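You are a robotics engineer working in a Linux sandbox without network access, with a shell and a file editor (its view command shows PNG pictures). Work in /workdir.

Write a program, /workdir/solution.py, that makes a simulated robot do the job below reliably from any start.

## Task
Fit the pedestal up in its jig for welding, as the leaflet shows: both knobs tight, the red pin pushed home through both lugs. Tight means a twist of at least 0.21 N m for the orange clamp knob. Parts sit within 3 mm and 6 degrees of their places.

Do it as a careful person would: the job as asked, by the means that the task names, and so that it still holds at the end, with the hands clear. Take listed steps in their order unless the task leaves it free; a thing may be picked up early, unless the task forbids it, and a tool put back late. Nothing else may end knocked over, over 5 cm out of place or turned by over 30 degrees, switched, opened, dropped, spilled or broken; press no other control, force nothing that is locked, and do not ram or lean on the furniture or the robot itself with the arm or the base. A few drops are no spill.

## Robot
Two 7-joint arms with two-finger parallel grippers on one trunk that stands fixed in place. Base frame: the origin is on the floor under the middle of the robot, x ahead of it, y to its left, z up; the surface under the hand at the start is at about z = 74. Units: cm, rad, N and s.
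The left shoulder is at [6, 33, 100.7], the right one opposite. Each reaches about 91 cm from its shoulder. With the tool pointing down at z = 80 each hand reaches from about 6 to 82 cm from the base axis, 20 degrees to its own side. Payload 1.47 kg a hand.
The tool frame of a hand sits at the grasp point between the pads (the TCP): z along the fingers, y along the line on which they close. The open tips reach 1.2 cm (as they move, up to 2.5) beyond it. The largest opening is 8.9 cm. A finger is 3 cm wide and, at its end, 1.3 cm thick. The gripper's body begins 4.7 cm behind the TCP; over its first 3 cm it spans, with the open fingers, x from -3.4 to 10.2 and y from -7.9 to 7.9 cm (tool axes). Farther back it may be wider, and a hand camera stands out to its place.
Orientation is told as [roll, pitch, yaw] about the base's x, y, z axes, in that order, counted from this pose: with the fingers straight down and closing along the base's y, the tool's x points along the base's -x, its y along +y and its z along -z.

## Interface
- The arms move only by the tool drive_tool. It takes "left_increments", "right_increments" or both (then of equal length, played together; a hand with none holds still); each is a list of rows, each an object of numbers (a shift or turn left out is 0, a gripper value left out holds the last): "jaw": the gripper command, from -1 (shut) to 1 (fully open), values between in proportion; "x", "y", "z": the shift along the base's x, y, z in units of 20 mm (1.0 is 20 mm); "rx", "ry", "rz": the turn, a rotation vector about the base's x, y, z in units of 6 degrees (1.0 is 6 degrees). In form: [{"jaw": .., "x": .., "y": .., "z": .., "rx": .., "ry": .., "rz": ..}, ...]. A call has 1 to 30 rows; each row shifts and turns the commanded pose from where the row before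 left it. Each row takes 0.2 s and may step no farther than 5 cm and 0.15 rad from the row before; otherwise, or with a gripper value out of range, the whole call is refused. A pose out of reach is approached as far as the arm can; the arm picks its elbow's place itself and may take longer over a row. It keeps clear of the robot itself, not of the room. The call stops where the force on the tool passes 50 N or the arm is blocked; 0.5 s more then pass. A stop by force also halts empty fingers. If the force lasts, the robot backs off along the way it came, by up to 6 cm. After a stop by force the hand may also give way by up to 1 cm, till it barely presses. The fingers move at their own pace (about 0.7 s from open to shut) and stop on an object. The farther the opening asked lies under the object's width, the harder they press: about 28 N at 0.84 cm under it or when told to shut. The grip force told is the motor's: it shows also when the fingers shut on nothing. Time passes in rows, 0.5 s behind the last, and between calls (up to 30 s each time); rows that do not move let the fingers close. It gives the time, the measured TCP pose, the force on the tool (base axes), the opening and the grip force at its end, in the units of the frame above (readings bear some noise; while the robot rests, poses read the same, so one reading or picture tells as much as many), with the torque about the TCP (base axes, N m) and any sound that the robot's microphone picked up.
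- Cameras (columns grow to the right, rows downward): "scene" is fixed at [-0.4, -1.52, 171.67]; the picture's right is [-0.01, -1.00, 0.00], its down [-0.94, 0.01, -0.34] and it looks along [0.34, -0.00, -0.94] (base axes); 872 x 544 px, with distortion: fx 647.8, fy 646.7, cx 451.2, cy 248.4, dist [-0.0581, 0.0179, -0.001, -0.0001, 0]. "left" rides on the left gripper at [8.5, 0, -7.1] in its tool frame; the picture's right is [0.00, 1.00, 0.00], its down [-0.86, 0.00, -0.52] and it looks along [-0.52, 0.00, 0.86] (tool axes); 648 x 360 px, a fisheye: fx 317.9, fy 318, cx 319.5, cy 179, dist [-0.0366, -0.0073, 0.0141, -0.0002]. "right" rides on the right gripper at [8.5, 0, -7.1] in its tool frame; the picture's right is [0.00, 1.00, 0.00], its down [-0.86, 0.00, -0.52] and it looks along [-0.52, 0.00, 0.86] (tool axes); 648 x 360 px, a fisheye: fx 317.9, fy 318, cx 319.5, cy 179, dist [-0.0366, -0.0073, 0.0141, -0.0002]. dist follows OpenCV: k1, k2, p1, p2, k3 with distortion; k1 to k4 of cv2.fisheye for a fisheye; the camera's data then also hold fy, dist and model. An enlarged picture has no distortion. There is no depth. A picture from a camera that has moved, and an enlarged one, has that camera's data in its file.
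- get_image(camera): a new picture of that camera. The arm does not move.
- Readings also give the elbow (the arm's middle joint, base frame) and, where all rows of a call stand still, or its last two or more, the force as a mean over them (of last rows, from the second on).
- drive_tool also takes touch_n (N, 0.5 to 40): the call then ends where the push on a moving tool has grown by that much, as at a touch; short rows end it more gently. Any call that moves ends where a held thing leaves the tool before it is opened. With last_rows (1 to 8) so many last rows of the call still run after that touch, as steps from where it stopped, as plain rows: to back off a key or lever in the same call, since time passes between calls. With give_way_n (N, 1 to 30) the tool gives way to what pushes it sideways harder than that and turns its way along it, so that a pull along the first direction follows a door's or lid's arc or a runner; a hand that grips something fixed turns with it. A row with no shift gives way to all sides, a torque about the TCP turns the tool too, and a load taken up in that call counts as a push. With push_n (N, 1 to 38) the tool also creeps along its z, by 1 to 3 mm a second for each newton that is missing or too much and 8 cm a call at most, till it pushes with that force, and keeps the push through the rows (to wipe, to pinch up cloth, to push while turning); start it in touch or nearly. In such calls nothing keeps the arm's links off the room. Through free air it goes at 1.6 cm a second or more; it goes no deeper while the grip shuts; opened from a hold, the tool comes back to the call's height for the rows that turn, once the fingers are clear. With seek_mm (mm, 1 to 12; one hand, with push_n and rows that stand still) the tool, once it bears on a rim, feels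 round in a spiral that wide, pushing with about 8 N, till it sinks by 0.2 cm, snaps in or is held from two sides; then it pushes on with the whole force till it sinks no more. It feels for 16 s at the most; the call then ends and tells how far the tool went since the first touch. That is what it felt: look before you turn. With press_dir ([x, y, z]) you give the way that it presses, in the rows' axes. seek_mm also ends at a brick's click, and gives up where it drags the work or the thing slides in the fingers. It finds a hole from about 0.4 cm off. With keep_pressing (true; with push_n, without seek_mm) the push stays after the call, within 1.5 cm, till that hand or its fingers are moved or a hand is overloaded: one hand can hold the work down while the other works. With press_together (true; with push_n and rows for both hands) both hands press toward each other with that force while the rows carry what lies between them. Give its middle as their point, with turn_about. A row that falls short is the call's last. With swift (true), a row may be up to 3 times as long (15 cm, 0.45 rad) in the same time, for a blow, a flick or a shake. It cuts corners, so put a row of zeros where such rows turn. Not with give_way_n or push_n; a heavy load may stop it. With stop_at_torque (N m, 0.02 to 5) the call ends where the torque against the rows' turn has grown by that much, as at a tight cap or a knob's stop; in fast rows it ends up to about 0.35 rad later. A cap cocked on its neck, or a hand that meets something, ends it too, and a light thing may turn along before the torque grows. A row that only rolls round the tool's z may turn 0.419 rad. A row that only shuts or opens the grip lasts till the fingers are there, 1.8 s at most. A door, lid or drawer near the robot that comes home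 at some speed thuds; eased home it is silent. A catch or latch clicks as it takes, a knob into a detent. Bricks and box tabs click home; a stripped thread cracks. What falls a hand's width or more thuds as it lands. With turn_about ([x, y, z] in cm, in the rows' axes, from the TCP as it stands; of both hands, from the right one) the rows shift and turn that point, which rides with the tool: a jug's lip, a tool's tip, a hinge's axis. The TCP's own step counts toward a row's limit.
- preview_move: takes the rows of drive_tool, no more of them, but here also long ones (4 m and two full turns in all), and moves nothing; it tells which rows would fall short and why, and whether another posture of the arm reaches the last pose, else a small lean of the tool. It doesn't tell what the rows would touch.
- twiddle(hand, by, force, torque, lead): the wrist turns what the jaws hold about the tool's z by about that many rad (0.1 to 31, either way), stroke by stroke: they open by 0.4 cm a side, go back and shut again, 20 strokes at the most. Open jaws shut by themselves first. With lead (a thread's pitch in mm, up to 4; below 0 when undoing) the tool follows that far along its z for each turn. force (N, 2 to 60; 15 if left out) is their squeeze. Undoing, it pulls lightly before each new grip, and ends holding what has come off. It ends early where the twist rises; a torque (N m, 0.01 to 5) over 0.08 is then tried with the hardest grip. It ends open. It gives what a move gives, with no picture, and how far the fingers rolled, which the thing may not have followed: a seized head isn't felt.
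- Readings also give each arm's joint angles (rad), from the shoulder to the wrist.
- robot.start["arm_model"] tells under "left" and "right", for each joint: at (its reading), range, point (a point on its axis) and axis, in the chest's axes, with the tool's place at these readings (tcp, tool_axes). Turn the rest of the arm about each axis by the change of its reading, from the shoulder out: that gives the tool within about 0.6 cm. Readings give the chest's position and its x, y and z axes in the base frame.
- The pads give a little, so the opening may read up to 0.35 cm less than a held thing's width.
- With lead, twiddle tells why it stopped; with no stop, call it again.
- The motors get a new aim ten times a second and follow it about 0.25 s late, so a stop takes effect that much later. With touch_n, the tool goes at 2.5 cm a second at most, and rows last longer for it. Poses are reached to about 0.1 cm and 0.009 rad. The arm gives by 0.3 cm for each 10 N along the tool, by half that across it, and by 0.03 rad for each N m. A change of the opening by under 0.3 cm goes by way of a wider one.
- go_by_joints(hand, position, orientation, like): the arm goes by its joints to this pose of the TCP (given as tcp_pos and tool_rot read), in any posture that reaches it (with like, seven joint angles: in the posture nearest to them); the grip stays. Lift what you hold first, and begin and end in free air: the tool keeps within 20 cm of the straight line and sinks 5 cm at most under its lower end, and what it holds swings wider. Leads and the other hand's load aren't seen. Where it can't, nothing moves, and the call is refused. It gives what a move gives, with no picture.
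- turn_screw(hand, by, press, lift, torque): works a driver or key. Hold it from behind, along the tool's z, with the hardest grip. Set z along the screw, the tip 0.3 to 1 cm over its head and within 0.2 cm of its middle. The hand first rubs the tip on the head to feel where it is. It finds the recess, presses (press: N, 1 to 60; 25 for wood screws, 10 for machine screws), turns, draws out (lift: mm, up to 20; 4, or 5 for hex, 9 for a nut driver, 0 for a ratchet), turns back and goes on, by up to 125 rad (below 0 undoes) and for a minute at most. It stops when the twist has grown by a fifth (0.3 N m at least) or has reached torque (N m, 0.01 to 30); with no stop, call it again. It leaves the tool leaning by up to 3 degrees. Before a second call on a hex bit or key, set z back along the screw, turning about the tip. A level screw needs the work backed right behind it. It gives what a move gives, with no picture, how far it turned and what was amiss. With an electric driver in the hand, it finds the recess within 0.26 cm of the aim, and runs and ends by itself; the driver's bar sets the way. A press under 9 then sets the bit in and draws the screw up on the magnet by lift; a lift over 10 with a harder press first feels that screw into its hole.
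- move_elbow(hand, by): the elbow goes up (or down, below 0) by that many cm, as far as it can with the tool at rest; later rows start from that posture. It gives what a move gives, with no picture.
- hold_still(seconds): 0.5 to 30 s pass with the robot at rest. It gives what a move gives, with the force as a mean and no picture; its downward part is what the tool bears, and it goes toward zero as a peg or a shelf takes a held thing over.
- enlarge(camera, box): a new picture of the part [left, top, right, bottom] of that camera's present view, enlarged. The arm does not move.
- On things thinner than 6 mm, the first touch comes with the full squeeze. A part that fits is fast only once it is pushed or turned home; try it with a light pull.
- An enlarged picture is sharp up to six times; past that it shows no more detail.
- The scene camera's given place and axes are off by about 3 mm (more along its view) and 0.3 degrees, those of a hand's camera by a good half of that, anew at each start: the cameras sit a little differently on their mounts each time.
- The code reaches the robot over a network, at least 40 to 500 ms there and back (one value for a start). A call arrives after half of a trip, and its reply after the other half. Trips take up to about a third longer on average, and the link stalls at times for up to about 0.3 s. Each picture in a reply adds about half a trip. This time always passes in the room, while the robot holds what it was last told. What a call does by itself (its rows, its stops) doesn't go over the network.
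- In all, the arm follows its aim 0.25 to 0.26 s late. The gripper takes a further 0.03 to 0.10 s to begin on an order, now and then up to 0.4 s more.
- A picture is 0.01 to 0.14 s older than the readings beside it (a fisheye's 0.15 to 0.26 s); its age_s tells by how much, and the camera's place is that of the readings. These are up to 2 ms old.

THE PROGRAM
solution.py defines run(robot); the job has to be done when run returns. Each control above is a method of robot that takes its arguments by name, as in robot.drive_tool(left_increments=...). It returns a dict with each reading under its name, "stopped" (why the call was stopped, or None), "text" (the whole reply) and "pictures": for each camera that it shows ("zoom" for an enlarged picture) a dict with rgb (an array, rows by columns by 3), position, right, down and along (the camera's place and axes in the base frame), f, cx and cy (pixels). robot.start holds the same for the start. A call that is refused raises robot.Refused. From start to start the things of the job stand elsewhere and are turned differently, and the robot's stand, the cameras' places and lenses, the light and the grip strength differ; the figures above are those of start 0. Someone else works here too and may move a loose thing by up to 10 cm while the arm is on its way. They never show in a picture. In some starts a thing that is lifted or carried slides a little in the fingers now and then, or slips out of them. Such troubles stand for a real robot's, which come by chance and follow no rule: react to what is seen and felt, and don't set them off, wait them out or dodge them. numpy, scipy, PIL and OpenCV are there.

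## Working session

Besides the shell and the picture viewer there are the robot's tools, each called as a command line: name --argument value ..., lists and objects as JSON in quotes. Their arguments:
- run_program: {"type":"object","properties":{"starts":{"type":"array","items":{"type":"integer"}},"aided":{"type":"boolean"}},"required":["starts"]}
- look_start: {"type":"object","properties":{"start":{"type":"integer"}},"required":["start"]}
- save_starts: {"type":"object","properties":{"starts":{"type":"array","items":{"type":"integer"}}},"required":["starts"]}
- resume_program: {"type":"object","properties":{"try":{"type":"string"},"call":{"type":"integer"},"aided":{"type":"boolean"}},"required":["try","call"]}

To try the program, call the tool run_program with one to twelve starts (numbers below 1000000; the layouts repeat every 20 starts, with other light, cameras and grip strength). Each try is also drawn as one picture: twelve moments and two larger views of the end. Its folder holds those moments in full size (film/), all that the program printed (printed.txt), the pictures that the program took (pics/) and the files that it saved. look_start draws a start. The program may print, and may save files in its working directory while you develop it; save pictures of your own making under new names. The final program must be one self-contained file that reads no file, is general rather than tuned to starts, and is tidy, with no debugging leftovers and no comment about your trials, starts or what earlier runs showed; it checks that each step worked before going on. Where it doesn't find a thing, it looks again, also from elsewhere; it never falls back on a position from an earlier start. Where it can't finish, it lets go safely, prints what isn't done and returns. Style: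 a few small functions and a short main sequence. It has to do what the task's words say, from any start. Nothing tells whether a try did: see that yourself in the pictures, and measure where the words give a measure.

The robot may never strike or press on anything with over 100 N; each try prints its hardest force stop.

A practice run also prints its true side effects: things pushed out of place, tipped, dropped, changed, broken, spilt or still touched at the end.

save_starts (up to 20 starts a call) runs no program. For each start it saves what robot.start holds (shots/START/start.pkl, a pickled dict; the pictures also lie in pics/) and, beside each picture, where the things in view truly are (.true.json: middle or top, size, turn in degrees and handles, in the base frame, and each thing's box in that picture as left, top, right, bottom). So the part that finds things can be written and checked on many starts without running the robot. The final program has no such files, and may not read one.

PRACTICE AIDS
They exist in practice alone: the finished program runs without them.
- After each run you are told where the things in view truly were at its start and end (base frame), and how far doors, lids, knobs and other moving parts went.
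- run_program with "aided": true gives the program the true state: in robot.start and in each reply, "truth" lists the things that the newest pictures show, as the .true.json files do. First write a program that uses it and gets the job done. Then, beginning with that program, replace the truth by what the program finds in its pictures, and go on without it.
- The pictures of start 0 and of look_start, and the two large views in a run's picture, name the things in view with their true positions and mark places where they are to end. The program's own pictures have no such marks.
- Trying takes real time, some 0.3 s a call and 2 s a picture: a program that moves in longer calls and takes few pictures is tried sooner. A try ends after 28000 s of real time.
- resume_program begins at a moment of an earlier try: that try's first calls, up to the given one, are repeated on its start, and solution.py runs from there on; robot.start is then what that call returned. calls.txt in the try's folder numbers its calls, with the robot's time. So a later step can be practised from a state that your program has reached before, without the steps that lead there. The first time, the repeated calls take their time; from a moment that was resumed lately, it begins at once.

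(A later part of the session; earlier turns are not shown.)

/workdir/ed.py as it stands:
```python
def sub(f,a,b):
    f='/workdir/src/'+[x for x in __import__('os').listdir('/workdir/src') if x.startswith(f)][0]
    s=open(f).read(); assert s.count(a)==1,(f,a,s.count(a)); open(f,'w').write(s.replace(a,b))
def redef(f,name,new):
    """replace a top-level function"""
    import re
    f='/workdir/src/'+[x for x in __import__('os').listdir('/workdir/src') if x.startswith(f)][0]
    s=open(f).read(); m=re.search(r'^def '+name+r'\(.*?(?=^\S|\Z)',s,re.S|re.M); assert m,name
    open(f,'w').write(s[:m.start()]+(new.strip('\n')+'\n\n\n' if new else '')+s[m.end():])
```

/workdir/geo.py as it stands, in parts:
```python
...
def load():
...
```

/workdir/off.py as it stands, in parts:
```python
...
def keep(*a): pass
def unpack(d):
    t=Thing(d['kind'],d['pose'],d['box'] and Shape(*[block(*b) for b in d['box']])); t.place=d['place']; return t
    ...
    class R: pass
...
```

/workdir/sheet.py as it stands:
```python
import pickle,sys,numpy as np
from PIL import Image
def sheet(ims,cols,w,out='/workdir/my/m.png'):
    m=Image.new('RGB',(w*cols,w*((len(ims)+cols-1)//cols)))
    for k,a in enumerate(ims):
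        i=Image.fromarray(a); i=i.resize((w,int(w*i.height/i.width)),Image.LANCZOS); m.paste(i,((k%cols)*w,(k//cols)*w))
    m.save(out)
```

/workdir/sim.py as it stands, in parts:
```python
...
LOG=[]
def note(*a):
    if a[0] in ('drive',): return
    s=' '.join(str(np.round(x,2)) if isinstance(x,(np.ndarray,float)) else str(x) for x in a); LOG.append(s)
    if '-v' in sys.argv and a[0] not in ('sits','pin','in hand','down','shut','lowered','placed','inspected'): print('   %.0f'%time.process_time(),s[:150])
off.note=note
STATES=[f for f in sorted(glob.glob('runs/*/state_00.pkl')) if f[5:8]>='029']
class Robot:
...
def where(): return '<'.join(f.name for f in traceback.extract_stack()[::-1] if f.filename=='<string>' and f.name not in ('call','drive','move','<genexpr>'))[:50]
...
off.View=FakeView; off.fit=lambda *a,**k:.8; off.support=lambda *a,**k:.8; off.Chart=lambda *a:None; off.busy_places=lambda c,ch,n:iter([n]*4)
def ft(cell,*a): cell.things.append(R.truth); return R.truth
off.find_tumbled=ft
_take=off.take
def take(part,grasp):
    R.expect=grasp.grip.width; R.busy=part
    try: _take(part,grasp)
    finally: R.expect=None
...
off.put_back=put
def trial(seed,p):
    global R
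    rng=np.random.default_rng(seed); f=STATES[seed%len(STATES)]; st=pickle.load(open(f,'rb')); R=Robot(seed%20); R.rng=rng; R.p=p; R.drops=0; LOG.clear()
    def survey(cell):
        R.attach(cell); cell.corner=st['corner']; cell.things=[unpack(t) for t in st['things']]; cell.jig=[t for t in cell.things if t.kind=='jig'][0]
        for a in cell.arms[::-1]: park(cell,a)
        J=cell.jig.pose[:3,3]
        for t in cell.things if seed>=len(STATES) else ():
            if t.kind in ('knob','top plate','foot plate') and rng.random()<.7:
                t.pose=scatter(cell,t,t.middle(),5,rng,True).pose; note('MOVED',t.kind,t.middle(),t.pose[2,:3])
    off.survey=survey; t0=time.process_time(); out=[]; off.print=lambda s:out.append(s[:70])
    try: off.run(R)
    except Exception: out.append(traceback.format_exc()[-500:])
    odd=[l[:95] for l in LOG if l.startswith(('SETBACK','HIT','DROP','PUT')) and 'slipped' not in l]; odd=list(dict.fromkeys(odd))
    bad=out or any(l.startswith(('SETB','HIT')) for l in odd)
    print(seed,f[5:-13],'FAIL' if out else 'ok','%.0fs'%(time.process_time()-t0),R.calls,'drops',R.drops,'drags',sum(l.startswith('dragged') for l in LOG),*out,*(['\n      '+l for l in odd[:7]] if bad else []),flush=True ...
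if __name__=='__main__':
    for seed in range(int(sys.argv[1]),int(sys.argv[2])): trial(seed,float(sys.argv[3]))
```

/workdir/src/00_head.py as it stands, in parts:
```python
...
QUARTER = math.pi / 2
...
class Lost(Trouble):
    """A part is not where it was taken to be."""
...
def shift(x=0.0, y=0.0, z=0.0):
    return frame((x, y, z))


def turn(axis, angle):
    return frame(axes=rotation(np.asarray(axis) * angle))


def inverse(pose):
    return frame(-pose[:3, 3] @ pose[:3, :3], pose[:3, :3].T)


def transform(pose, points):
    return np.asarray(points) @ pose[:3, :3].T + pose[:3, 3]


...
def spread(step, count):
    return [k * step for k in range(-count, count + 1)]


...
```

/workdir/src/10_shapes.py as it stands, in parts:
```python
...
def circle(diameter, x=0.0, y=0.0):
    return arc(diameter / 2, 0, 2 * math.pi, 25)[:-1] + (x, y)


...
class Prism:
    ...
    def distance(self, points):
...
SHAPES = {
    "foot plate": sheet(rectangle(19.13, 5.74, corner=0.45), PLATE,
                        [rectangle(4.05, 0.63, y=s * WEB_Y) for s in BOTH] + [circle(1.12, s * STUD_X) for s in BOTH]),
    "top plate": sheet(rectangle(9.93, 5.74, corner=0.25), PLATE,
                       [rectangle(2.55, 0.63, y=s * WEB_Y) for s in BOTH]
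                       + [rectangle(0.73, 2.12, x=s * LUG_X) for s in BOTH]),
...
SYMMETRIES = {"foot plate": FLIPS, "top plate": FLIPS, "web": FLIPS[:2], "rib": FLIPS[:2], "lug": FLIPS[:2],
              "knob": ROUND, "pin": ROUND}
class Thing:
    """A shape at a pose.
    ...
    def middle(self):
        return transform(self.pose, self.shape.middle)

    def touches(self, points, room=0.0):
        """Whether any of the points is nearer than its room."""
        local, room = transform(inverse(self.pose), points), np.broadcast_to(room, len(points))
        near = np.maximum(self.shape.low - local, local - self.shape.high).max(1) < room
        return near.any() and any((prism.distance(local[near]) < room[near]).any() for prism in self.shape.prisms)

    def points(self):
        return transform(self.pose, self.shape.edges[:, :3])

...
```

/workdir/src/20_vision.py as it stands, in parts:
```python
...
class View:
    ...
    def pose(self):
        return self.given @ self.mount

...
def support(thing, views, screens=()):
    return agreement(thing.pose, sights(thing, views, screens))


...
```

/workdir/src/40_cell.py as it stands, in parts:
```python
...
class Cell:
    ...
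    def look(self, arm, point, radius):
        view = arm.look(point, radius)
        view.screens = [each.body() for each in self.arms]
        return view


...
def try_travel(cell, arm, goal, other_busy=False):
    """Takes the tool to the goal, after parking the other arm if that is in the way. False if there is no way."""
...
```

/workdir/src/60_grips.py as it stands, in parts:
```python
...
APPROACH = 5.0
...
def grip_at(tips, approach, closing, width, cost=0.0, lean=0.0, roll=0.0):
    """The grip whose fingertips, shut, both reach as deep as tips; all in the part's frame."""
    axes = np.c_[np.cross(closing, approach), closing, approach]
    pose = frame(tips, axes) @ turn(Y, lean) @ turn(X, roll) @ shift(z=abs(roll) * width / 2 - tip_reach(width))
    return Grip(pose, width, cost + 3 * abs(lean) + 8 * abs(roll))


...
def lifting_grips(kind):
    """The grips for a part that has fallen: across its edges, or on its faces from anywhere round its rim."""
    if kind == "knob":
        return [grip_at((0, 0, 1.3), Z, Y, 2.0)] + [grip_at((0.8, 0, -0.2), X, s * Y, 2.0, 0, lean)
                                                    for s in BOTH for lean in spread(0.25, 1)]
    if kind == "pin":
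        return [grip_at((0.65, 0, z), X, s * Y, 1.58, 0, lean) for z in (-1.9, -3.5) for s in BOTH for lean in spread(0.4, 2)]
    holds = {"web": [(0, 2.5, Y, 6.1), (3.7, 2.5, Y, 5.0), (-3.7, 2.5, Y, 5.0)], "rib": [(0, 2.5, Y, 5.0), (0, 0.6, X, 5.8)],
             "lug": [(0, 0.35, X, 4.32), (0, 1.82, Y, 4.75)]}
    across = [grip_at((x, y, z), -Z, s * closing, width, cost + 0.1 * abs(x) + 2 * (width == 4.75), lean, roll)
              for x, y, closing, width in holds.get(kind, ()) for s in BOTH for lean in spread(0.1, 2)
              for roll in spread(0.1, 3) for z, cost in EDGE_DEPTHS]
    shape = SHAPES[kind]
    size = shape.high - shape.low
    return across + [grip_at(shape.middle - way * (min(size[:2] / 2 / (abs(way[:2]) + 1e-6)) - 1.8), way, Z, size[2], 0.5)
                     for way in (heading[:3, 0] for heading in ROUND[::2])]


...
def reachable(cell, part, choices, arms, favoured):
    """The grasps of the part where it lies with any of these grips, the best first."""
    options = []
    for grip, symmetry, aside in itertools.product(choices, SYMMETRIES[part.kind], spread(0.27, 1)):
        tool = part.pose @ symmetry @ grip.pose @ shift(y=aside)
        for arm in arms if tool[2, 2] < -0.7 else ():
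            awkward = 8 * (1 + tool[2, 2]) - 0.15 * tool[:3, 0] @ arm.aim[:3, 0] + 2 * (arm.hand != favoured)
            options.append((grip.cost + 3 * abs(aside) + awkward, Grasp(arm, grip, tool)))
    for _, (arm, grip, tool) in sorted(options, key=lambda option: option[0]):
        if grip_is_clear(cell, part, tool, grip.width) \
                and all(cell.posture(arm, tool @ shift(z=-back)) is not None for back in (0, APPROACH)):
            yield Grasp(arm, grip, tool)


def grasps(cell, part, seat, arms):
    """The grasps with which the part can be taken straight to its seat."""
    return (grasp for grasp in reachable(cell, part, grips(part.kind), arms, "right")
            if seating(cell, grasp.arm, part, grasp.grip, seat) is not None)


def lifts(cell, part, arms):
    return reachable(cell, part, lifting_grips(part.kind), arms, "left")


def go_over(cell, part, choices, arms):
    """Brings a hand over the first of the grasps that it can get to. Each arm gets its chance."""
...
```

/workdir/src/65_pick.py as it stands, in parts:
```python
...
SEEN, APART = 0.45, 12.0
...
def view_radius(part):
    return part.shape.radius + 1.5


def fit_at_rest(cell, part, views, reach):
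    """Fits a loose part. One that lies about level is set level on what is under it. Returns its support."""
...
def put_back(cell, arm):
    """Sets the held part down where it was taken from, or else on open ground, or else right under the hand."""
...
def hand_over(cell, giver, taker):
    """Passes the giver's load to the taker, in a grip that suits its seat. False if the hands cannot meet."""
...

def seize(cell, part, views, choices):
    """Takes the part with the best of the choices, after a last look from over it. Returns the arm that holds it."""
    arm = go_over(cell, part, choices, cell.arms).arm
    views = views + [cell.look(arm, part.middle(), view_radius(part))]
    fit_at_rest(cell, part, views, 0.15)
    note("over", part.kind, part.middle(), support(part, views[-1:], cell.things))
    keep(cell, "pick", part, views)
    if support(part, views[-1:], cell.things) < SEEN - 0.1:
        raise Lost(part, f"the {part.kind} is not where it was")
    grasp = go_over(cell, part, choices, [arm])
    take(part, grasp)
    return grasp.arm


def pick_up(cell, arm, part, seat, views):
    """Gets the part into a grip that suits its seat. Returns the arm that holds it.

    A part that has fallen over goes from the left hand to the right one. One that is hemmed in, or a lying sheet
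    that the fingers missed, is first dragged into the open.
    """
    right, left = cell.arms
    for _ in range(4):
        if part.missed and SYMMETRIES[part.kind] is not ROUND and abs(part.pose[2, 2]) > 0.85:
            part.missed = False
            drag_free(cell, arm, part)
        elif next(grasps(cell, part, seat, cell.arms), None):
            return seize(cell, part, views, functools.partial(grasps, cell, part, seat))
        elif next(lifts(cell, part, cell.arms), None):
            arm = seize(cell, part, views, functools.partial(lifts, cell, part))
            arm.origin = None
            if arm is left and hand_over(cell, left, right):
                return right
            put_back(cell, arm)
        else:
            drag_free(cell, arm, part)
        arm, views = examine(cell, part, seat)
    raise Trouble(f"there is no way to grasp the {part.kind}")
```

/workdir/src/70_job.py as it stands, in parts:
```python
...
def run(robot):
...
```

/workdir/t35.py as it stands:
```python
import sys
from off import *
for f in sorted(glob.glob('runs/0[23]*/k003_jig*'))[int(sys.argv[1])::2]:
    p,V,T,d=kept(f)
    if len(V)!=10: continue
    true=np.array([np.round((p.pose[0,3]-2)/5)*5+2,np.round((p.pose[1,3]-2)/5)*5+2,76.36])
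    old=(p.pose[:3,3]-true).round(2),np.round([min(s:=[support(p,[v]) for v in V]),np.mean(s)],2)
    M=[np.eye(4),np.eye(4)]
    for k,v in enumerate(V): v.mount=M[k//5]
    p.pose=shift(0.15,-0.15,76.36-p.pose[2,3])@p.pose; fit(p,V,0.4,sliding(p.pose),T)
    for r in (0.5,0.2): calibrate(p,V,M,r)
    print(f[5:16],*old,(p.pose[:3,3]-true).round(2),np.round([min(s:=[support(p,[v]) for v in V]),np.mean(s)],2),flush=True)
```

```bash
cd /workdir && python3 - <<'EOF'
from off import *
from collections import Counter
for f in sorted(glob.glob('runs/*/state_00.pkl')):
    if f[5:8]>='022': st=pickle.load(open(f,'rb')); print(f[5:-13],len(st['things']),{k:v for k,v in Counter(t['kind'] for t in st['things']).items() if k in ('pin','pin rest','knob','web','leaflet','clutter','top plate','foot plate')}.values())
EOF
sed -i "s/not in ('sits','pin','in hand'/not in ('pin','in hand'/" sim.py; (timeout 200 python3 sim.py 10 11 0 -v | tail -32 | cut -c1-150 &  timeout 150 python3 -u sim.py 14 15 0 -v | uniq -c -f1 | tail -20 | cut -c1-150 ; wait)
```

```text
022_start0 18 dict_values([1, 1, 2, 1, 1, 2, 1, 1])
022_start5 18 dict_values([1, 2, 2, 1, 1, 2, 1])
027_start7 19 dict_values([1, 2, 2, 1, 1, 2, 1, 1])
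027_start9 16 dict_values([1, 1, 2, 1, 1, 2])
029_start10 17 dict_values([1, 2, 2, 1, 1, 2])
029_start12 19 dict_values([1, 2, 2, 1, 1, 2, 1, 1])
029_start13 19 dict_values([1, 4, 2, 1, 1, 2])
029_start14 19 dict_values([1, 4, 2, 1, 1, 2])
029_start7 19 dict_values([1, 2, 2, 1, 1, 2, 1, 1])
029_start9 18 dict_values([1, 1, 2, 1, 1, 2, 1, 1])
030_start30 20 dict_values([1, 3, 2, 1, 1, 2, 1, 1])
030_start35 18 dict_values([1, 1, 2, 1, 1, 2, 1, 1])
030_start36 20 dict_values([1, 3, 2, 1, 1, 2, 1, 1])
030_start37 19 dict_values([1, 2, 2, 1, 1, 2, 1, 1])
031_start115 18 dict_values([1, 1, 2, 1, 1, 2, 1, 1])
031_start116 19 dict_values([1, 2, 2, 1, 1, 2, 1, 1])
031_start118 20 dict_values([1, 3, 2, 1, 1, 2, 1, 1])
031_start119 19 dict_values([1, 2, 2, 1, 1, 2, 1, 1])
032_start100 18 dict_values([1, 1, 2, 1, 1, 2, 1, 1])
032_start102 19 dict_values([1, 2, 2, 1, 1, 2, 1, 1])
032_start103 17 dict_values([1, 2, 2, 1, 1, 2])
032_start104 19 dict_values([1, 2, 2, 1, 1, 2, 1, 1])
032_start106 19 dict_values([1, 2, 2, 1, 1, 2, 1, 1])
   83 travel right [ 37.02 -15.07  89.03] [ 0.52 -0.27  0.    2.56 -0.    0.85 -1.05] 89.0
   83 travel right [ 37.02 -15.07  86.03] [ 0.52 -0.2   0.    2.59 -0.    0.75 -1.05] 86.0
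   84 travel right [ 37.01 -10.22  91.47] [ 0.63 -0.22  0.    2.43 -0.    0.93 -0.94] 91.5
   84 pressed [0. 0. 0.] None [0. 0. 0.]
   84 sits pin [-0.37  0.   -0.  ] [-0.  0.]
   84 SETBACK the pin does not sit in its place
   85 travel right [ 27.69 -10.71  96.41] [ 0.01 -1.12  0.7   2.79  0.8   1.09  2.62] 96.4
   85 travel right [42.17 -8.75 98.91] [ 0.54 -0.11  0.    2.1   0.11  1.18  1.34] 98.9
   85 travel left [27.75  4.9  96.47] [ 0.95 -0.65  0.    2.73 -0.13  0.72 -2.81] 96.5
   86 travel right [ 42. -34. 114.] [-0.03 -0.37  0.    1.91 -0.    1.6  -0.03] 114.0
   86 travel left [42.17  2.85 98.97] [ 0.65 -0.    0.    1.98  0.11  1.18  1.45] 99.0
   86 sits lug [ 0.   0.  -0.1] [ 0. -0.  0.]
   86 sits lug [ 0.   0.  -0.1] [ 0. -0.  0.]
   87 travel left [ 42.  50. 114.] [-0.44 -0.24  0.    1.8   0.    1.59 -0.44] 114.0
   87 travel right [41.94 -1.1  99.59] [0.71 0.1  0.   1.82 0.02 1.32 0.23] 99.6
   87 travel right [32.07 -1.06 99.59] [ 0.94 -0.22  0.    2.2  -0.11  1.15 -1.69] 99.6
   88 located pin [37.   -3.59 84.59] 0.8
   88 sits pin [-0.13 -0.    0.  ] [ 0. -0.]
   88 travel right [ 37.01 -10.02  91.47] [ 0.64 -0.21  0.    2.43 -0.    0.93 -0.94] 91.5
   88 pressed [0. 0. 0.] None [0. 0. 0.]
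   89 travel left [24.09 10.4  99.67] [ 1.36 -1.16 -0.35  2.86 -0.55  1.02 -2.59] 99.7
   89 sits pin [-0.13 -0.   -0.  ] [ 0. -0.]
   89 travel right [ 27.69 -10.71  96.41] [ 0.01 -1.12  0.7   2.79  0.8   1.09  2.62] 96.4
   89 travel right [42.17 -8.75 98.91] [ 0.54 -0.11  0.    2.1   0.11  1.18  1.34] 98.9
   90 travel left [27.75  4.9  96.47] [ 0.95 -0.65  0.    2.73 -0.13  0.72 -2.81] 96.5
   90 travel right [ 42. -34. 114.] [-0.03 -0.37  0.    1.91 -0.    1.6  -0.03] 114.0
   90 travel left [42.17  2.85 98.97] [ 0.65 -0.    0.    1.98  0.11  1.18  1.45] 99.0
   90 sits pin [-0.13 -0.   -0.  ] [ 0. -0.]
   90 travel right [ 42. -34. 114.] [-0.03 -0.37  0.    1.91 -0.    1.6  -0.03] 114.0
   91 travel left [ 42.  50. 114.] [-0.44 -0.24  0.    1.8   0.    1.59 -0.44] 114.0
10 031_start115 ok 90s 525 drops 0 drags 0 
      SETBACK the pin does not sit in its place
      1    96 no route right [29.   12.39 90.26]
      1    96 no route right [21.23 18.82 90.26]
      1    100 no route right [35.43 13.91 96.04]
      1    100 no route right [21.57 25.45 96.04]
      1    102 no route right [ 39.1   22.31 101.82]
      1    105 no route right [27.69 11.94 90.26]
      1    105 no route right [21.04 17.45 90.26]
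      1    109 no route right [34.3  11.83 96.04]
      1    109 no route right [19.73 23.96 96.04]
      1    112 no route right [ 39.93  19.06 101.82]
      1    117 no route right [26.31 11.84 90.26]
      1    124 no route right [21.2  16.07 90.26]
      1    128 no route right [32.68 10.1  96.04]
      1    128 no route right [18.32 22.06 96.04]
      1    131 no route right [ 39.93  15.71 101.82]
      1    137 no route right [21.69 14.78 90.26]
      1    141 no route right [30.69  8.82 96.04]
      1    141 no route right [17.42 19.87 96.04]
      1    145 no route right [ 39.1   12.46 101.82]
      1    145 no route right [ 19.5   28.82 101.82]
```

```bash
cd /workdir && python3 - <<'EOF'
s=open('sim.py').read()
s=s.replace("def trial(seed,p):","""_slide=off.slide_pin
off.slide_pin=lambda c,a,s,u,e:_slide(c,a,s,u-(0,0,1.5),e)
def trial(seed,p):""")
s=s.replace("def ft(cell,*a): cell.things.append(R.truth); return R.truth","""def ft(cell,*a): cell.things.append(R.truth); return R.truth
def fd(cell,charts,kind,*a):
    J=cell.jig.pose[:3,3]; t=Thing(kind,shift(J[0]+3.4,J[1]-24,75.2)@turn(Y,-QUARTER)); cell.things.append(t); return t
off.find=fd""")
open('sim.py','w').write(s)
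EOF
timeout 70 python3 -u sim.py 14 15 0 -v > /tmp/a.txt; grep -n "no route" /tmp/a.txt | head -1; awk '/no route/{c++} c<8' /tmp/a.txt | tail -16 | cut -c1-150
```

```text
2:   4 no route right [ 42. -34. 114.]
   2 travel left [ 42.  50. 114.] [-0.44 -0.24  0.    1.8   0.    1.59 -0.44] 114.0
   4 no route right [ 42. -34. 114.]
   6 HIT hand right wall [ 47.13 -40.72 101.08] set_opening<locate<examine<fit_part<assemble<run
   11 no route right [30.12 21.65 90.26]
   16 no route right [31.07 20.65 90.26]
   20 no route right [28.95 22.39 90.26]
   24 no route right [31.74 19.43 90.26]
   28 no route right [27.64 22.82 90.26]
   33 no route right [32.09 18.1  90.26]
```

```bash
cd /workdir && sed -i "s/R=Robot(seed%20)/R=Robot(int(f.split('start')[1].split('\/')[0])%20)/; s/if f\[5:8\]>='029'\]/if f[5:8]>='029' or f.startswith('runs\/022_start5')]/" sim.py && (timeout 570 python3 sim.py 0 10 0 > /tmp/a.txt 2>&1 & timeout 570 python3 sim.py 13 20 0 > /tmp/b.txt 2>&1; wait; cat /tmp/a.txt /tmp/b.txt | cut -c1-200)
```

```text
0 022_start5 ok 55s 509 drops 0 drags 0
1 029_start10 ok 56s 527 drops 0 drags 0
2 029_start12 ok 83s 492 drops 0 drags 0
3 029_start13 ok 65s 519 drops 0 drags 0
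4 029_start14 ok 55s 508 drops 0 drags 0
5 029_start7 ok 61s 495 drops 0 drags 0
6 029_start9 ok 73s 519 drops 0 drags 0
7 030_start30 ok 45s 492 drops 0 drags 0
13 031_start118 ok 71s 499 drops 0 drags 0
14 031_start119 ok 49s 489 drops 0 drags 0
15 032_start100 ok 50s 495 drops 0 drags 0
16 032_start102 ok 106s 509 drops 0 drags 1
17 032_start103 ok 64s 517 drops 0 drags 0
18 032_start104 ok 66s 491 drops 0 drags 0
19 032_start106 ok 63s 506 drops 0 drags 0
```

```bash
cd /workdir && (timeout 400 python3 sim.py 20 24 0.06 > /tmp/a.txt 2>&1 &) ; python3 -m cProfile -o /tmp/p.prof sim.py 15 16 0; python3 - <<'EOF'
import pstats
p=pstats.Stats('/tmp/p.prof'); rows=sorted(p.stats.items(),key=lambda kv:-kv[1][3])[:32]
for (f,l,n),(cc,nc,tt,ct,_) in rows: print(f'{n:22s} {nc:8d} {tt:6.1f} {ct:6.1f}')
EOF
```

```text
15 032_start100 ok 62s 495 drops 0 drags 0
<built-in method builtins.exec>      144    0.1   63.7
<module>                      1    0.0   63.7
trial                         1    0.0   62.0
run                           1    0.0   62.0
assemble                      1    0.0   60.3
fit_part                     11    0.0   58.5
touches                  113575    7.1   29.4
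is_clear                   7692    0.1   27.4
try_travel                   84    0.0   27.4
<built-in method builtins.any>   121829    0.3   27.3
<genexpr>                110230    0.3   27.1
<built-in method builtins.all>     1887    0.0   26.6
route                        87    0.0   25.4
examine                      11    0.0   21.2
pick_up                      11    0.0   20.4
<genexpr>                    88    0.0   19.4
hand_is_clear              3621    0.1   18.1
seize                        11    0.0   15.6
insert                       11    0.0   15.4
reachable                    88    6.7   15.4
<built-in method builtins.next>      628    0.0   14.6
go_to_view                   70    0.0   14.5
hover                        11    0.0   14.0
<genexpr>                  1673    0.0   13.3
passes                     1628    0.0   13.2
go_over                      22    0.0   12.9
locate                       11    0.0   12.1
go_and_look                  26    0.0   11.5
<method 'reduce' of 'numpy.ufunc' objects>   287161   10.3   10.3
travel                       23    0.0    9.6
postures                   1618    0.0    9.0
<method 'max' of 'numpy.ndarray' objects>   128858    0.3    8.6
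```

```bash
cd /workdir && cat > /tmp/e.py <<'EOF'
from ed import *
sub('10','''        local, room = transform(inverse(self.pose), points), np.broadcast_to(room, len(points))
        near = np.maximum(self.shape.low - local, local - self.shape.high).max(1) < room
        return near.any() and any((prism.distance(local[near]) < room[near]).any() for prism in self.shape.prisms)
''','''        local = self.pose[:3, :3].T @ points.T - (self.pose[:3, 3] @ self.pose[:3, :3])[:, None]
        near = np.maximum(self.shape.low[:, None] - local, local - self.shape.high[:, None]).max(0) < room
        if not near.any():
            return False
        local, room = local.T[near], np.broadcast_to(room, len(points))[near]
        return any((prism.distance(local) < room).any() for prism in self.shape.prisms)
''')
EOF
PYTHONPATH=. python3 /tmp/e.py; python3 sim.py 15 16 0; sleep 200; cat /tmp/a.txt | cut -c1-170
```

```text
15 032_start100 ok 34s 495 drops 0 drags 0
20 022_start5 ok 160s 547 drops 1 drags 0 
      SETBACK the right arm finds no free way 
      PUT foot plate [57.29 23.82 74.51] 
      DROP foot plate [49.61 15.35 75.7 ] [0. 0. 1.]
```

```bash
cd /workdir && mkdir -p simlog && python3 - <<'EOF'
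s=open('sim.py').read()
s=s.replace("""    try: off.run(R)
""","""    import signal
    def late(*a): raise TimeoutError
    signal.signal(signal.SIGVTALRM,late); signal.setitimer(signal.ITIMER_VIRTUAL,170)
    try: off.run(R)
    except TimeoutError: out.append('TIMEOUT '+where())
""")
s=s.replace("    odd=[l[:95]","    signal.setitimer(signal.ITIMER_VIRTUAL,0); open(f'simlog/{seed}.txt','w').write('\\n'.join(LOG)+'\\n')\n    odd=[l[:95]")
s=s.replace("LOG.append(s)","LOG.append(s+' @%.0f'%time.process_time() if a[0] in ('travel','no route') else s)\n    if a[0]=='SETBACK': LOG[-1]+=' '+'<'.join(f.name for f in traceback.extract_tb(a[1].__traceback__)[::-1])")
s=s.replace("odd=[l[:95]","odd=[l[:120]")
open('sim.py','w').write(s)
EOF
(nohup python3 sim.py 20 32 0.05 > /tmp/a.txt 2>&1 &); (nohup python3 sim.py 32 44 0.05 > /tmp/b.txt 2>&1 &); sleep 570; cat /tmp/a.txt /tmp/b.txt | cut -c1-170
```

```text
20 022_start5 ok 101s 547 drops 1 drags 0 
      SETBACK the right arm finds no free way travel<hover<insert<fit_part<assemble 
      PUT foot plate [57.29 23.82 74.51] 
      DROP foot plate [49.61 15.35 75.7 ] [0. 0. 1.]
21 029_start10 ok 166s 743 drops 3 drags 2
22 029_start12 ok 56s 494 drops 0 drags 0
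23 029_start13 ok 43s 585 drops 1 drags 0
32 031_start116 ok 48s 586 drops 2 drags 0
33 031_start118 ok 49s 493 drops 0 drags 0
34 031_start119 ok 65s 728 drops 3 drags 1
35 032_start100 ok 35s 541 drops 1 drags 0
36 032_start102 ok 84s 586 drops 1 drags 0
37 032_start103 ok 64s 738 drops 3 drags 0
38 032_start104 ok 34s 490 drops 0 drags 0
39 032_start106 ok 51s 580 drops 1 drags 0
40 022_start5 ok 42s 540 drops 1 drags 0
41 029_start10 ok 65s 527 drops 0 drags 0
```

```bash
cd /workdir && grep -n -B12 -A6 SETBACK simlog/20.txt | cut -c1-140 | head -50; sleep 400; tail -n +9 /tmp/a.txt | cut -c1-170; tail -n +11 /tmp/b.txt | cut -c1-170
```

```text
6-MOVED knob [ 53.63 -44.65  75.6 ] [0. 0. 1.]
7-travel right [56.58 18.38 89.78] [0.77 1.   0.   0.76 0.06 1.31 2.45] 89.8 @12
8-travel right [51.83 23.23 89.78] [ 0.91  1.06  0.    0.63 -0.07  1.38 -2.33] 89.8 @13
9-located foot plate [57.29 23.82 74.51] 0.8
10-sits foot plate [ 36.84 -10.34  -2.14] [-0.04  0.04 -1.42]
11-travel right [51.64 23.31 81.54] [ 0.92  1.15  0.    0.69 -0.1   1.26 -2.34] 81.5 @28
12-over foot plate [57.29 23.82 74.51] 0.8
13-travel right [51.64 23.31 81.54] [ 0.92  1.15  0.    0.69 -0.1   1.26 -2.34] 81.5 @36
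14-grasp right 2.6 [-0.0496435890727868, -0.0923671561249377, 0.15560850640907525]
15-down [ 0.   0.   0.1  0.  -0.   0. ]
16-shut 5.8 [ 0.   0.   0.1  0.  -0.   0. ]
17-no route right [46.99 -7.83 85.08] @38
18:SETBACK the right arm finds no free way travel<hover<insert<fit_part<assemble
19-no route right [52.14 23.14 78.97] @39
20-no route right [ 36.   -21.79  78.8 ] @42
21-PUT foot plate [57.29 23.82 74.51]
22-travel right [52.04 22.2  89.78] [ 0.89  0.97  0.    0.81 -0.06  1.29 -2.54] 89.8 @51
23-travel right [55.56 18.61 89.78] [0.79 0.93 0.   0.88 0.05 1.25 2.66] 89.8 @51
24-located foot plate [57.29 23.82 74.51] 0.8
25-sits foot plate [ 36.84 -10.34  -2.15] [-0.04  0.04 -1.42]
26-travel right [ 42. -44. 114.] [-0.3  -0.31  0.    1.86 -0.    1.59 -0.3 ] 114.0 @69
27-travel left [57.29 24.17 81.41] [-0.18  0.39  0.35  2.03 -0.12  0.74 -2.75] 81.4 @69
28-over foot plate [57.29 23.82 74.51] 0.8
29-travel left [57.29 24.17 81.41] [-0.18  0.39  0.35  2.03 -0.12  0.74 -2.75] 81.4 @70
30-grasp left 0.4 [-0.04943319008161217, 0.007510370901037563, 0.1506542927606317]
31-down [ 0.  -0.   0.1 -0.  -0.   0. ]
32-shut 5.8 [ 0.  -0.   0.1 -0.  -0.   0. ]
33-travel left [ 47.   -13.03  84.97] [ 0.84  0.61  0.    1.54 -0.    1.   -0.73] 90.3 @71
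34-travel right [ 34.08 -26.3   99.63] [ 0.02 -1.    0.    2.82  0.37  1.02  2.21] 99.6 @71
35-in hand foot plate [0. 0. 0. 0. 0. 0.] 0.8
36-DROP foot plate [49.61 15.35 75.7 ] [0. 0. 1.]
37:SETBACK the foot plate slipped out of the fingers check_load<settle<swing<try_travel<travel<hover<insert<fit_part<assemble
38-travel left [ 42.  50. 114.] [-0.44 -0.24  0.    1.8   0.    1.59 -0.44] 114.0 @72
39-travel right [52.75 -7.81 98.76] [ 0.49  0.19  0.    1.75 -0.    1.2  -0.25] 98.8 @72
40-travel right [41.61 -7.44 98.76] [ 0.62 -0.12  0.    2.11 -0.    1.15 -1.72] 98.8 @72
41-travel right [ 41.57 -18.59  98.76] [ 0.38 -0.3   0.    2.29 -0.    1.15  2.73] 98.8 @72
42-travel right [ 52.71 -18.3   98.76] [ 0.3   0.05  0.    1.92 -0.    1.17  1.05] 98.8 @73
43-travel right [53.53 11.51 90.97] [0.72 0.69 0.   1.22 0.11 1.24 1.45] 91.0 @74
      DROP knob [ 39.47 -34.84  75.48] [-0.87 -0.36  0.34] 
      SETBACK there is no way to grasp the knob pick_up<fit_part<assemble
25 029_start7 ok 57s 584 drops 1 drags 2
26 029_start9 ok 53s 520 drops 0 drags 0
27 030_start30 FAIL 74s 565 drops 3 drags 0 Stopped: there is no way to grasp the rib. Not fitted: rib, rib, top p 
      PUT knob [31.  -9.  75.6] 
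      DROP rib [ 60.35 -30.42  76.64] [ 0.74 -0.12 -0.66] 
      DROP rib [ 58.83 -14.08  75.72] [0.37 0.   0.93] 
      DROP rib [ 38.18 -20.55  78.74] [-0.76  0.44  0.48] 
      SETBACK there is no way to grasp the rib go_over<seize<pick_up<fit_part<assemble
28 030_start35 ok 43s 574 drops 1 drags 1
29 030_start36 ok 92s 627 drops 2 drags 0
30 030_start37 ok 32s 508 drops 0 drags 0
42 029_start12 ok 64s 586 drops 1 drags 0
43 029_start13 FAIL 170s 570 drops 1 drags 0 TIMEOUT  
      DROP web [ 42.79 -24.02  77.66] [ 0.72  0.01 -0.69] 
      SETBACK there is no room to grasp the top plate drag_free<drag<pick_up<fit_part<assemble
```

```bash
cd /workdir && grep -A8 "^24 " /tmp/a.txt | cut -c1-150| head -5; for s in 24 27 43; do echo == $s; grep -v "^travel\|^sits\|^in hand\|^down\|^shut\|^lowered\|^placed\|^insp\|^twid\|^over" simlog/$s.txt | awk '/SETBACK there/{c++} c<2' | cut -c1-110 | uniq -c -w12 | tail -16; done
```

```text
24 029_start14 FAIL 170s 701 drops 1 drags 34 TIMEOUT  
      DROP knob [ 39.47 -34.84  75.48] [-0.87 -0.36  0.34] 
      SETBACK there is no way to grasp the knob pick_up<fit_part<assemble
25 029_start7 ok 57s 584 drops 1 drags 2
26 029_start9 ok 53s 520 drops 0 drags 0
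== 24
      1 dragged [-6.  0.  0.] [ 39.47 -34.84  79.62] [0. 0. 0.]
      1 located knob [ 39.47 -34.84  75.48] 0.8
      1 dragged [6. 0. 0.] [ 45.47 -34.84  79.63] [0. 0. 0.]
      1 located knob [ 45.47 -34.84  75.48] 0.8
      1 dragged [-6.  0.  0.] [ 39.47 -34.84  79.63] [0. 0. 0.]
      1 located knob [ 39.47 -34.84  75.48] 0.8
      1 SETBACK there is no way to grasp the knob pick_up<fit_part<assemble
      1 located knob [ 39.47 -34.84  75.48] 0.8
      1 dragged [6. 0. 0.] [ 45.47 -34.84  79.63] [0. 0. 0.]
      1 located knob [ 45.47 -34.84  75.48] 0.8
      1 dragged [-6.  0.  0.] [ 39.47 -34.84  79.63] [0. 0. 0.]
      1 located knob [ 39.47 -34.84  75.48] 0.8
      1 dragged [6. 0. 0.] [ 45.47 -34.84  79.62] [0. 0. 0.]
      1 located knob [ 45.47 -34.84  75.48] 0.8
      1 dragged [-6.  0.  0.] [ 39.47 -34.84  79.63] [0. 0. 0.]
      1 located knob [ 39.47 -34.84  75.48] 0.8
== 27
      1 SETBACK the rib slipped out of the fingers check_load<settle<swing<try_travel<travel<hover<insert<fit_part<ass
      1 located rib [ 57.38 -18.56  76.91] 0.8
      1 grasp right 0.0 [-4.5091975014782046e-11, 1.0173493056522223e-09, -1.5716463208302258]
      1 DROP rib [ 58.83 -14.08  75.72] [0.37 0.   0.93]
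      1 SETBACK the rib slipped out of the fingers check_load<settle<swing<try_travel<travel<hover<insert<fit_part<ass
      1 located rib [ 58.83 -14.08  75.72] 0.8
      1 grasp left 2.4 [-0.08282115726546246, -0.0018033924585427728, -1.7852334896844402]
      1 meeting [52.39 13.77 79.28] [0.31114810178812374, -0.7608038810518817, -1.7890059200486534] [-0.01170962592617
      1 grasp right 0.0 [-0.011709625926170192, -0.8099271742703738, 1.3687542884728796]
      1 DROP rib [ 38.18 -20.55  78.74] [-0.76  0.44  0.48]
      1 SETBACK the rib slipped out of the fingers check_load<settle<swing<try_travel<travel<hover<insert<fit_part<ass
      1 located rib [ 38.18 -20.55  78.74] 0.8
      4 no route left [ 32.88 -20.73  82.27] @690
      1 SETBACK there is no way to grasp the rib go_over<seize<pick_up<fit_part<assemble
      1 located rib [ 38.18 -20.55  78.74] 0.8
      4 no route left [ 32.88 -20.73  82.27] @694
== 43
      1 DROP web [ 42.79 -24.02  77.66] [ 0.72  0.01 -0.69]
      1 SETBACK the web slipped out of the fingers check_load<settle<swing<try_travel<travel<hover<insert<fit_part<ass
      1 located web [ 42.79 -24.02  77.66] 0.8
      1 grasp left 0.6 [0.009301015343499499, 0.6055000156768306, -3.1024734966428342]
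      1 meeting [35.44 -7.23 79.32] [0.7853981630102175, -0.323598777639334, -3.1415926523720117] [-0.8212010228402227
      1 grasp right 3.4 [-0.8212010228402227, -0.17941404629237048, -2.9983309580457087]
      1 located web [62.43  2.94 77.46] 0.8
      1 grasp right 0.0 [-6.0358527887787e-10, 1.1916565960534875e-09, -1.5688935502761552]
      1 located rib [ 62.48 -23.56  76.91] 0.8
      1 grasp right 0.0 [-6.035853046795525e-10, 1.191656583624232e-09, -1.5688935502761554]
      1 located rib [ 62.47 -18.56  76.91] 0.8
      1 grasp right 0.0 [-6.035853046795525e-10, 1.191656583624232e-09, -1.5688935502761554]
      2 no route left [37.73 -1.95 99.65] @632
      1 located top plate [56.11 -4.55 74.31] 0.8
      1 SETBACK there is no room to grasp the top plate drag_free<drag<pick_up<fit_part<assemble
      1 located top plate [56.11 -4.55 74.3 ] 0.8
```

```bash
cd /workdir && python3 - <<'EOF'
s=open('sim.py').read()
s=s.replace("    if a[0]=='SETBACK':","    if a[0]=='SETBACK' and 'slipped' not in s and R.first: R.first=False; pickle.dump(dict(corner=R.cell.corner,things=[dict(kind=t.kind,pose=t.pose,place=t.place,box=None if t.kind in SHAPES else [(p.low,p.high) for p in t.shape.prisms]) for t in R.cell.things]),open(f'simlog/{R.seed}.pkl','wb'))\n    if a[0]=='SETBACK':")
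s=s.replace("R.drops=0;","R.drops=0; R.first=True; R.seed=seed;")
s=s.replace("    except TimeoutError","    except KeyboardInterrupt: out.append('REPEATS')\n    except TimeoutError")
s=s.replace("    if '-v' in sys.argv","    if a[0]=='SETBACK' and 'slipped' not in s and LOG.count(LOG[-1])>=3: raise KeyboardInterrupt\n    if '-v' in sys.argv")
s=s.replace("for seed in range(int(sys.argv[1]),int(sys.argv[2])):","for seed in (range(int(sys.argv[1]),int(sys.argv[2])) if sys.argv[1]!='list' else map(int,sys.argv[2].split(','))):")
s=s.replace("STATES=[f for f in sorted(glob.glob('runs/*/state_00.pkl')) if f[5:8]>='029'","STATES=[f for f in sorted(glob.glob('runs/*/state_00.pkl')) if '029'<=f[5:8]<='032'")
open('sim.py','w').write(s)
open('top.py','w').write('''import sys
from off import *
ims=[]
for seed in sys.argv[1:]:
    st=pickle.load(open(f'simlog/{seed}.pkl','rb')); T=[unpack(t) for t in st['things']]; J=[t for t in T if t.kind=='jig'][0].pose[:3,3]; im=np.full((480,720,3),255,np.uint8)
    for t in T:
        for p in t.points() if t.kind not in('wall','clutter') else ():
            cv2.circle(im,(int(360-(p[1]-J[1])*9),int(290-(p[0]-J[0])*9)),1,(150,150,150) if t.kind not in SYMMETRIES else (0,0,255) if t.place is not None else (255,0,0),-1)
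    cv2.putText(im,seed,(5,20),0,.7,(0,0,0)); ims.append(im)
contact(ims,2,720)
''')
EOF
cat sheet.py; cat > /tmp/e.py <<'EOF'
from ed import *
sub('60','''[grip_at((0.8, 0, -0.2), X, s * Y, 2.0, 0, lean)
                                                    for s in BOTH for lean in spread(0.25, 1)]''','''[grip_at((x, 0, -0.2), X, s * Y, 2.0, 1 - x, lean)
                                                    for x in (0.8, 0.5) for s in BOTH for lean in spread(0.17, 2)]''')
sub('60','for back in (0, APPROACH)):\n            yield','for back in (0, 2 * APPROACH)):\n            yield')
redef('60','go_over','''def go_over(cell, choices, arms):
    """Brings a hand over the first of the grasps that it can get to, or gives None. Each arm gets its chance."""
    for some in [arms] + [[arm] for arm in cell.arms]:
        for grasp in itertools.islice(choices(some), 12):
            if try_travel(cell, grasp.arm, grasp.tool @ shift(z=-APPROACH)):
                return grasp
    return None
''')
redef('65','seize','''def seize(cell, part, views, choices):
    """Takes the part with the best of the choices, after a last look from over it. Gives the arm, or None."""
    grasp = go_over(cell, choices, cell.arms)
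    if grasp:
        views = views + [cell.look(grasp.arm, part.middle(), view_radius(part))]
        fit_at_rest(cell, part, views, 0.15)
        note("over", part.kind, part.middle(), support(part, views[-1:], cell.things))
        keep(cell, "pick", part, views)
        if support(part, views[-1:], cell.things) < SEEN - 0.1:
            raise Lost(part, f"the {part.kind} is not where it was")
        grasp = go_over(cell, choices, [grasp.arm])
    if grasp:
        take(part, grasp)
    return grasp and grasp.arm
''')
sub('65','''        elif next(grasps(cell, part, seat, cell.arms), None):
            return seize(cell, part, views, functools.partial(grasps, cell, part, seat))
        elif next(lifts(cell, part, cell.arms), None):
            arm = seize(cell, part, views, functools.partial(lifts, cell, part))
            arm.origin = None
            if arm is left and hand_over(cell, left, right):
                return right
            put_back(cell, arm)
''','''        elif holder := seize(cell, part, views, functools.partial(grasps, cell, part, seat)):
            return holder
        elif holder := seize(cell, part, views, functools.partial(lifts, cell, part)):
            holder.origin = None
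            if holder is left and hand_over(cell, left, right):
                return right
            put_back(cell, holder)
''')
EOF
PYTHONPATH=. python3 /tmp/e.py; python3 --version; (python3 sim.py list 43 0.05 & python3 sim.py list 24,27 0.05; wait) | cut -c1-150; python3 top.py 43
```

```text
import pickle,sys,numpy as np
from PIL import Image
def sheet(ims,cols,w,out='/workdir/my/m.png'):
    m=Image.new('RGB',(w*cols,w*((len(ims)+cols-1)//cols)))
    for k,a in enumerate(ims):
        i=Image.fromarray(a); i=i.resize((w,int(w*i.height/i.width)),Image.LANCZOS); m.paste(i,((k%cols)*w,(k//cols)*w))
    m.save(out)
Python 3.13.15
24 029_start14 FAIL 40s 384 drops 1 drags 0 REPEATS 
      DROP knob [ 39.47 -34.84  75.48] [-0.87 -0.36  0.34] 
      PUT knob [30.93 -6.   75.58] 
      SETBACK there is no way to grasp the knob pick_up<fit_part<assemble
43 029_start13 FAIL 85s 402 drops 1 drags 0 REPEATS 
      DROP web [ 42.79 -24.02  77.66] [ 0.72  0.01 -0.69] 
      SETBACK there is no room to grasp the top plate drag_free<drag<pick_up<fit_part<assemble
27 030_start30 ok 72s 754 drops 3 drags 1
```

View /workdir/my/m.png

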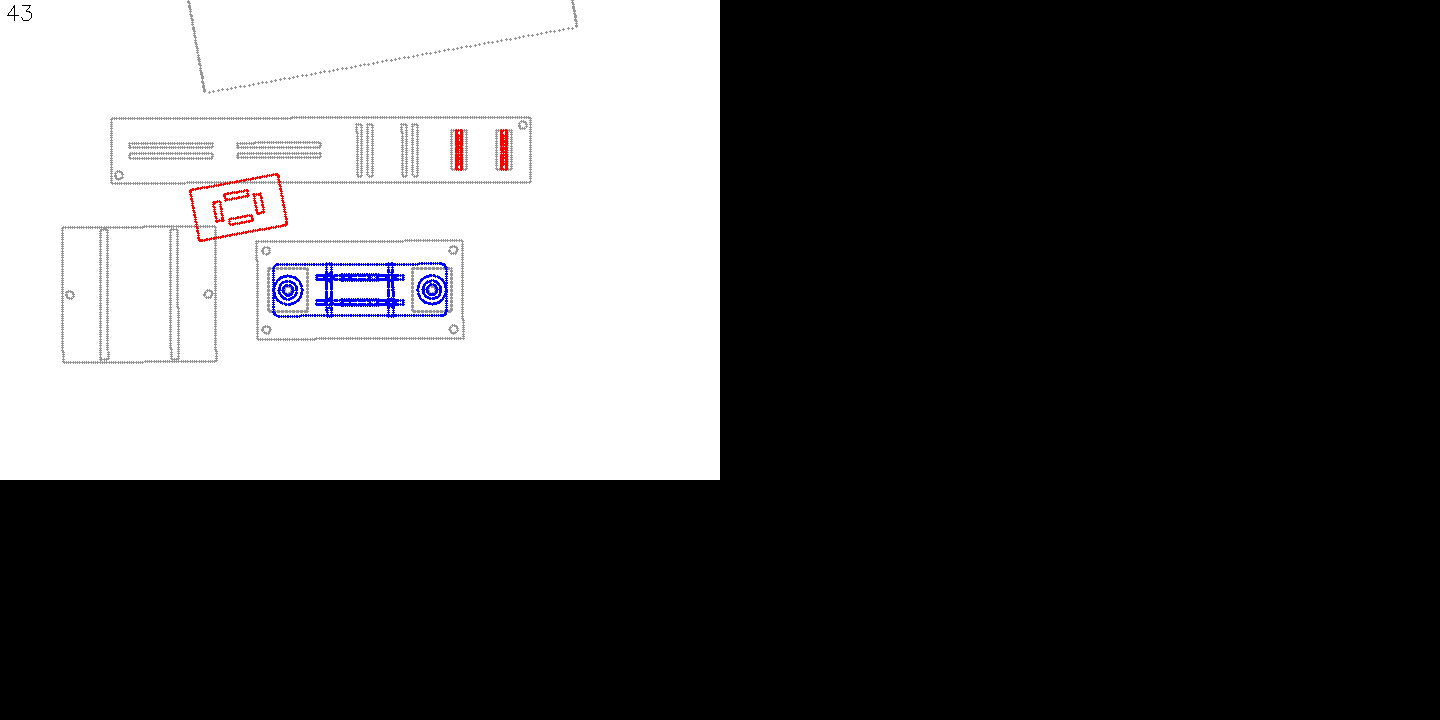

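```bash
cd /workdir && grep -v "^sits\|^in hand\|^down\|^shut\|^lowered\|^placed\|^insp\|^twid\|^over" simlog/24.txt | awk '/DROP/{d=1} /SETBACK there/{c++} d&&c<1' | cut -c1-130 | uniq -c -w12 | head -24
```

```text
      1 DROP knob [ 39.47 -34.84  75.48] [-0.87 -0.36  0.34]
      1 SETBACK the knob slipped out of the fingers check_load<settle<swing<try_travel<travel<hover<insert<fit_part<assemble
      6 travel right [ 47.75 -20.66  98.76] [ 0.29 -0.13  0.    2.12 -0.    1.15 -0.45] 98.8 @12
      1 travel left [ 32.68 -10.1   96.45] [ 1.05 -0.08  0.    2.25 -0.2   0.65 -2.65] 96.5 @13
      1 travel right [ 42. -49. 114.] [-0.42 -0.26  0.    1.81 -0.    1.59 -0.42] 114.0 @13
      1 travel left [ 47.24 -12.15  98.97] [0.79 0.48 0.   1.33 0.1  1.32 1.61] 99.0 @13
      2 travel right [ 38.07 -40.21  90.73] [-0.28 -0.41  0.    2.62  0.12  0.93  1.48] 90.7 @14
      1 located knob [ 39.47 -34.84  75.48] 0.8
      2 travel right [ 41.22 -35.13  81.88] [-0.02 -0.06  0.    2.58 -0.15  0.71  0.75] 81.9 @15
      1 grasp right 1.52 [-0.11825496707439524, -0.006261792502410447, 2.409405467814912]
      1 travel left [ 42.  50. 114.] [-0.44 -0.24  0.    1.8   0.    1.59 -0.44] 114.0 @15
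      1 travel right [29.94 -6.   79.88] [ 0.73  0.13  0.    2.41  0.29  0.88 -2.63] 83.8 @16
      1 PUT knob [30.93 -6.   75.58]
      1 travel right [ 42. -49. 114.] [-0.42 -0.26  0.    1.81 -0.    1.59 -0.42] 114.0 @17
      2 travel left [ 33.57 -10.92  90.78] [ 1.01  0.29  0.    1.83 -0.01  1.12 -0.06] 90.8 @17
      1 located knob [30.93 -6.   75.47] 0.8
      2 travel left [29.45 -6.97 81.88] [ 1.06  0.27  0.    2.14 -0.07  0.84  1.23] 81.9 @17
      1 grasp left 1.52 [-0.12329240123062443, 0.00757561988750334, -3.0287645869823474]
      1 travel left [29.94 -6.   79.88] [0.91 0.36 0.   2.08 0.33 0.94 0.68] 81.8 @18
      1 PUT knob [30.93 -6.   75.58]
      2 travel left [ 33.57 -10.92  90.78] [ 1.01  0.29  0.    1.83 -0.01  1.12 -0.06] 90.8 @19
      1 located knob [30.93 -6.   75.47] 0.8
      2 travel left [29.45 -6.97 81.88] [ 1.06  0.27  0.    2.14 -0.07  0.84  1.23] 81.9 @19
      1 grasp left 1.52 [-0.12329240123062443, 0.00757561988750334, -3.0287645869823474]
```

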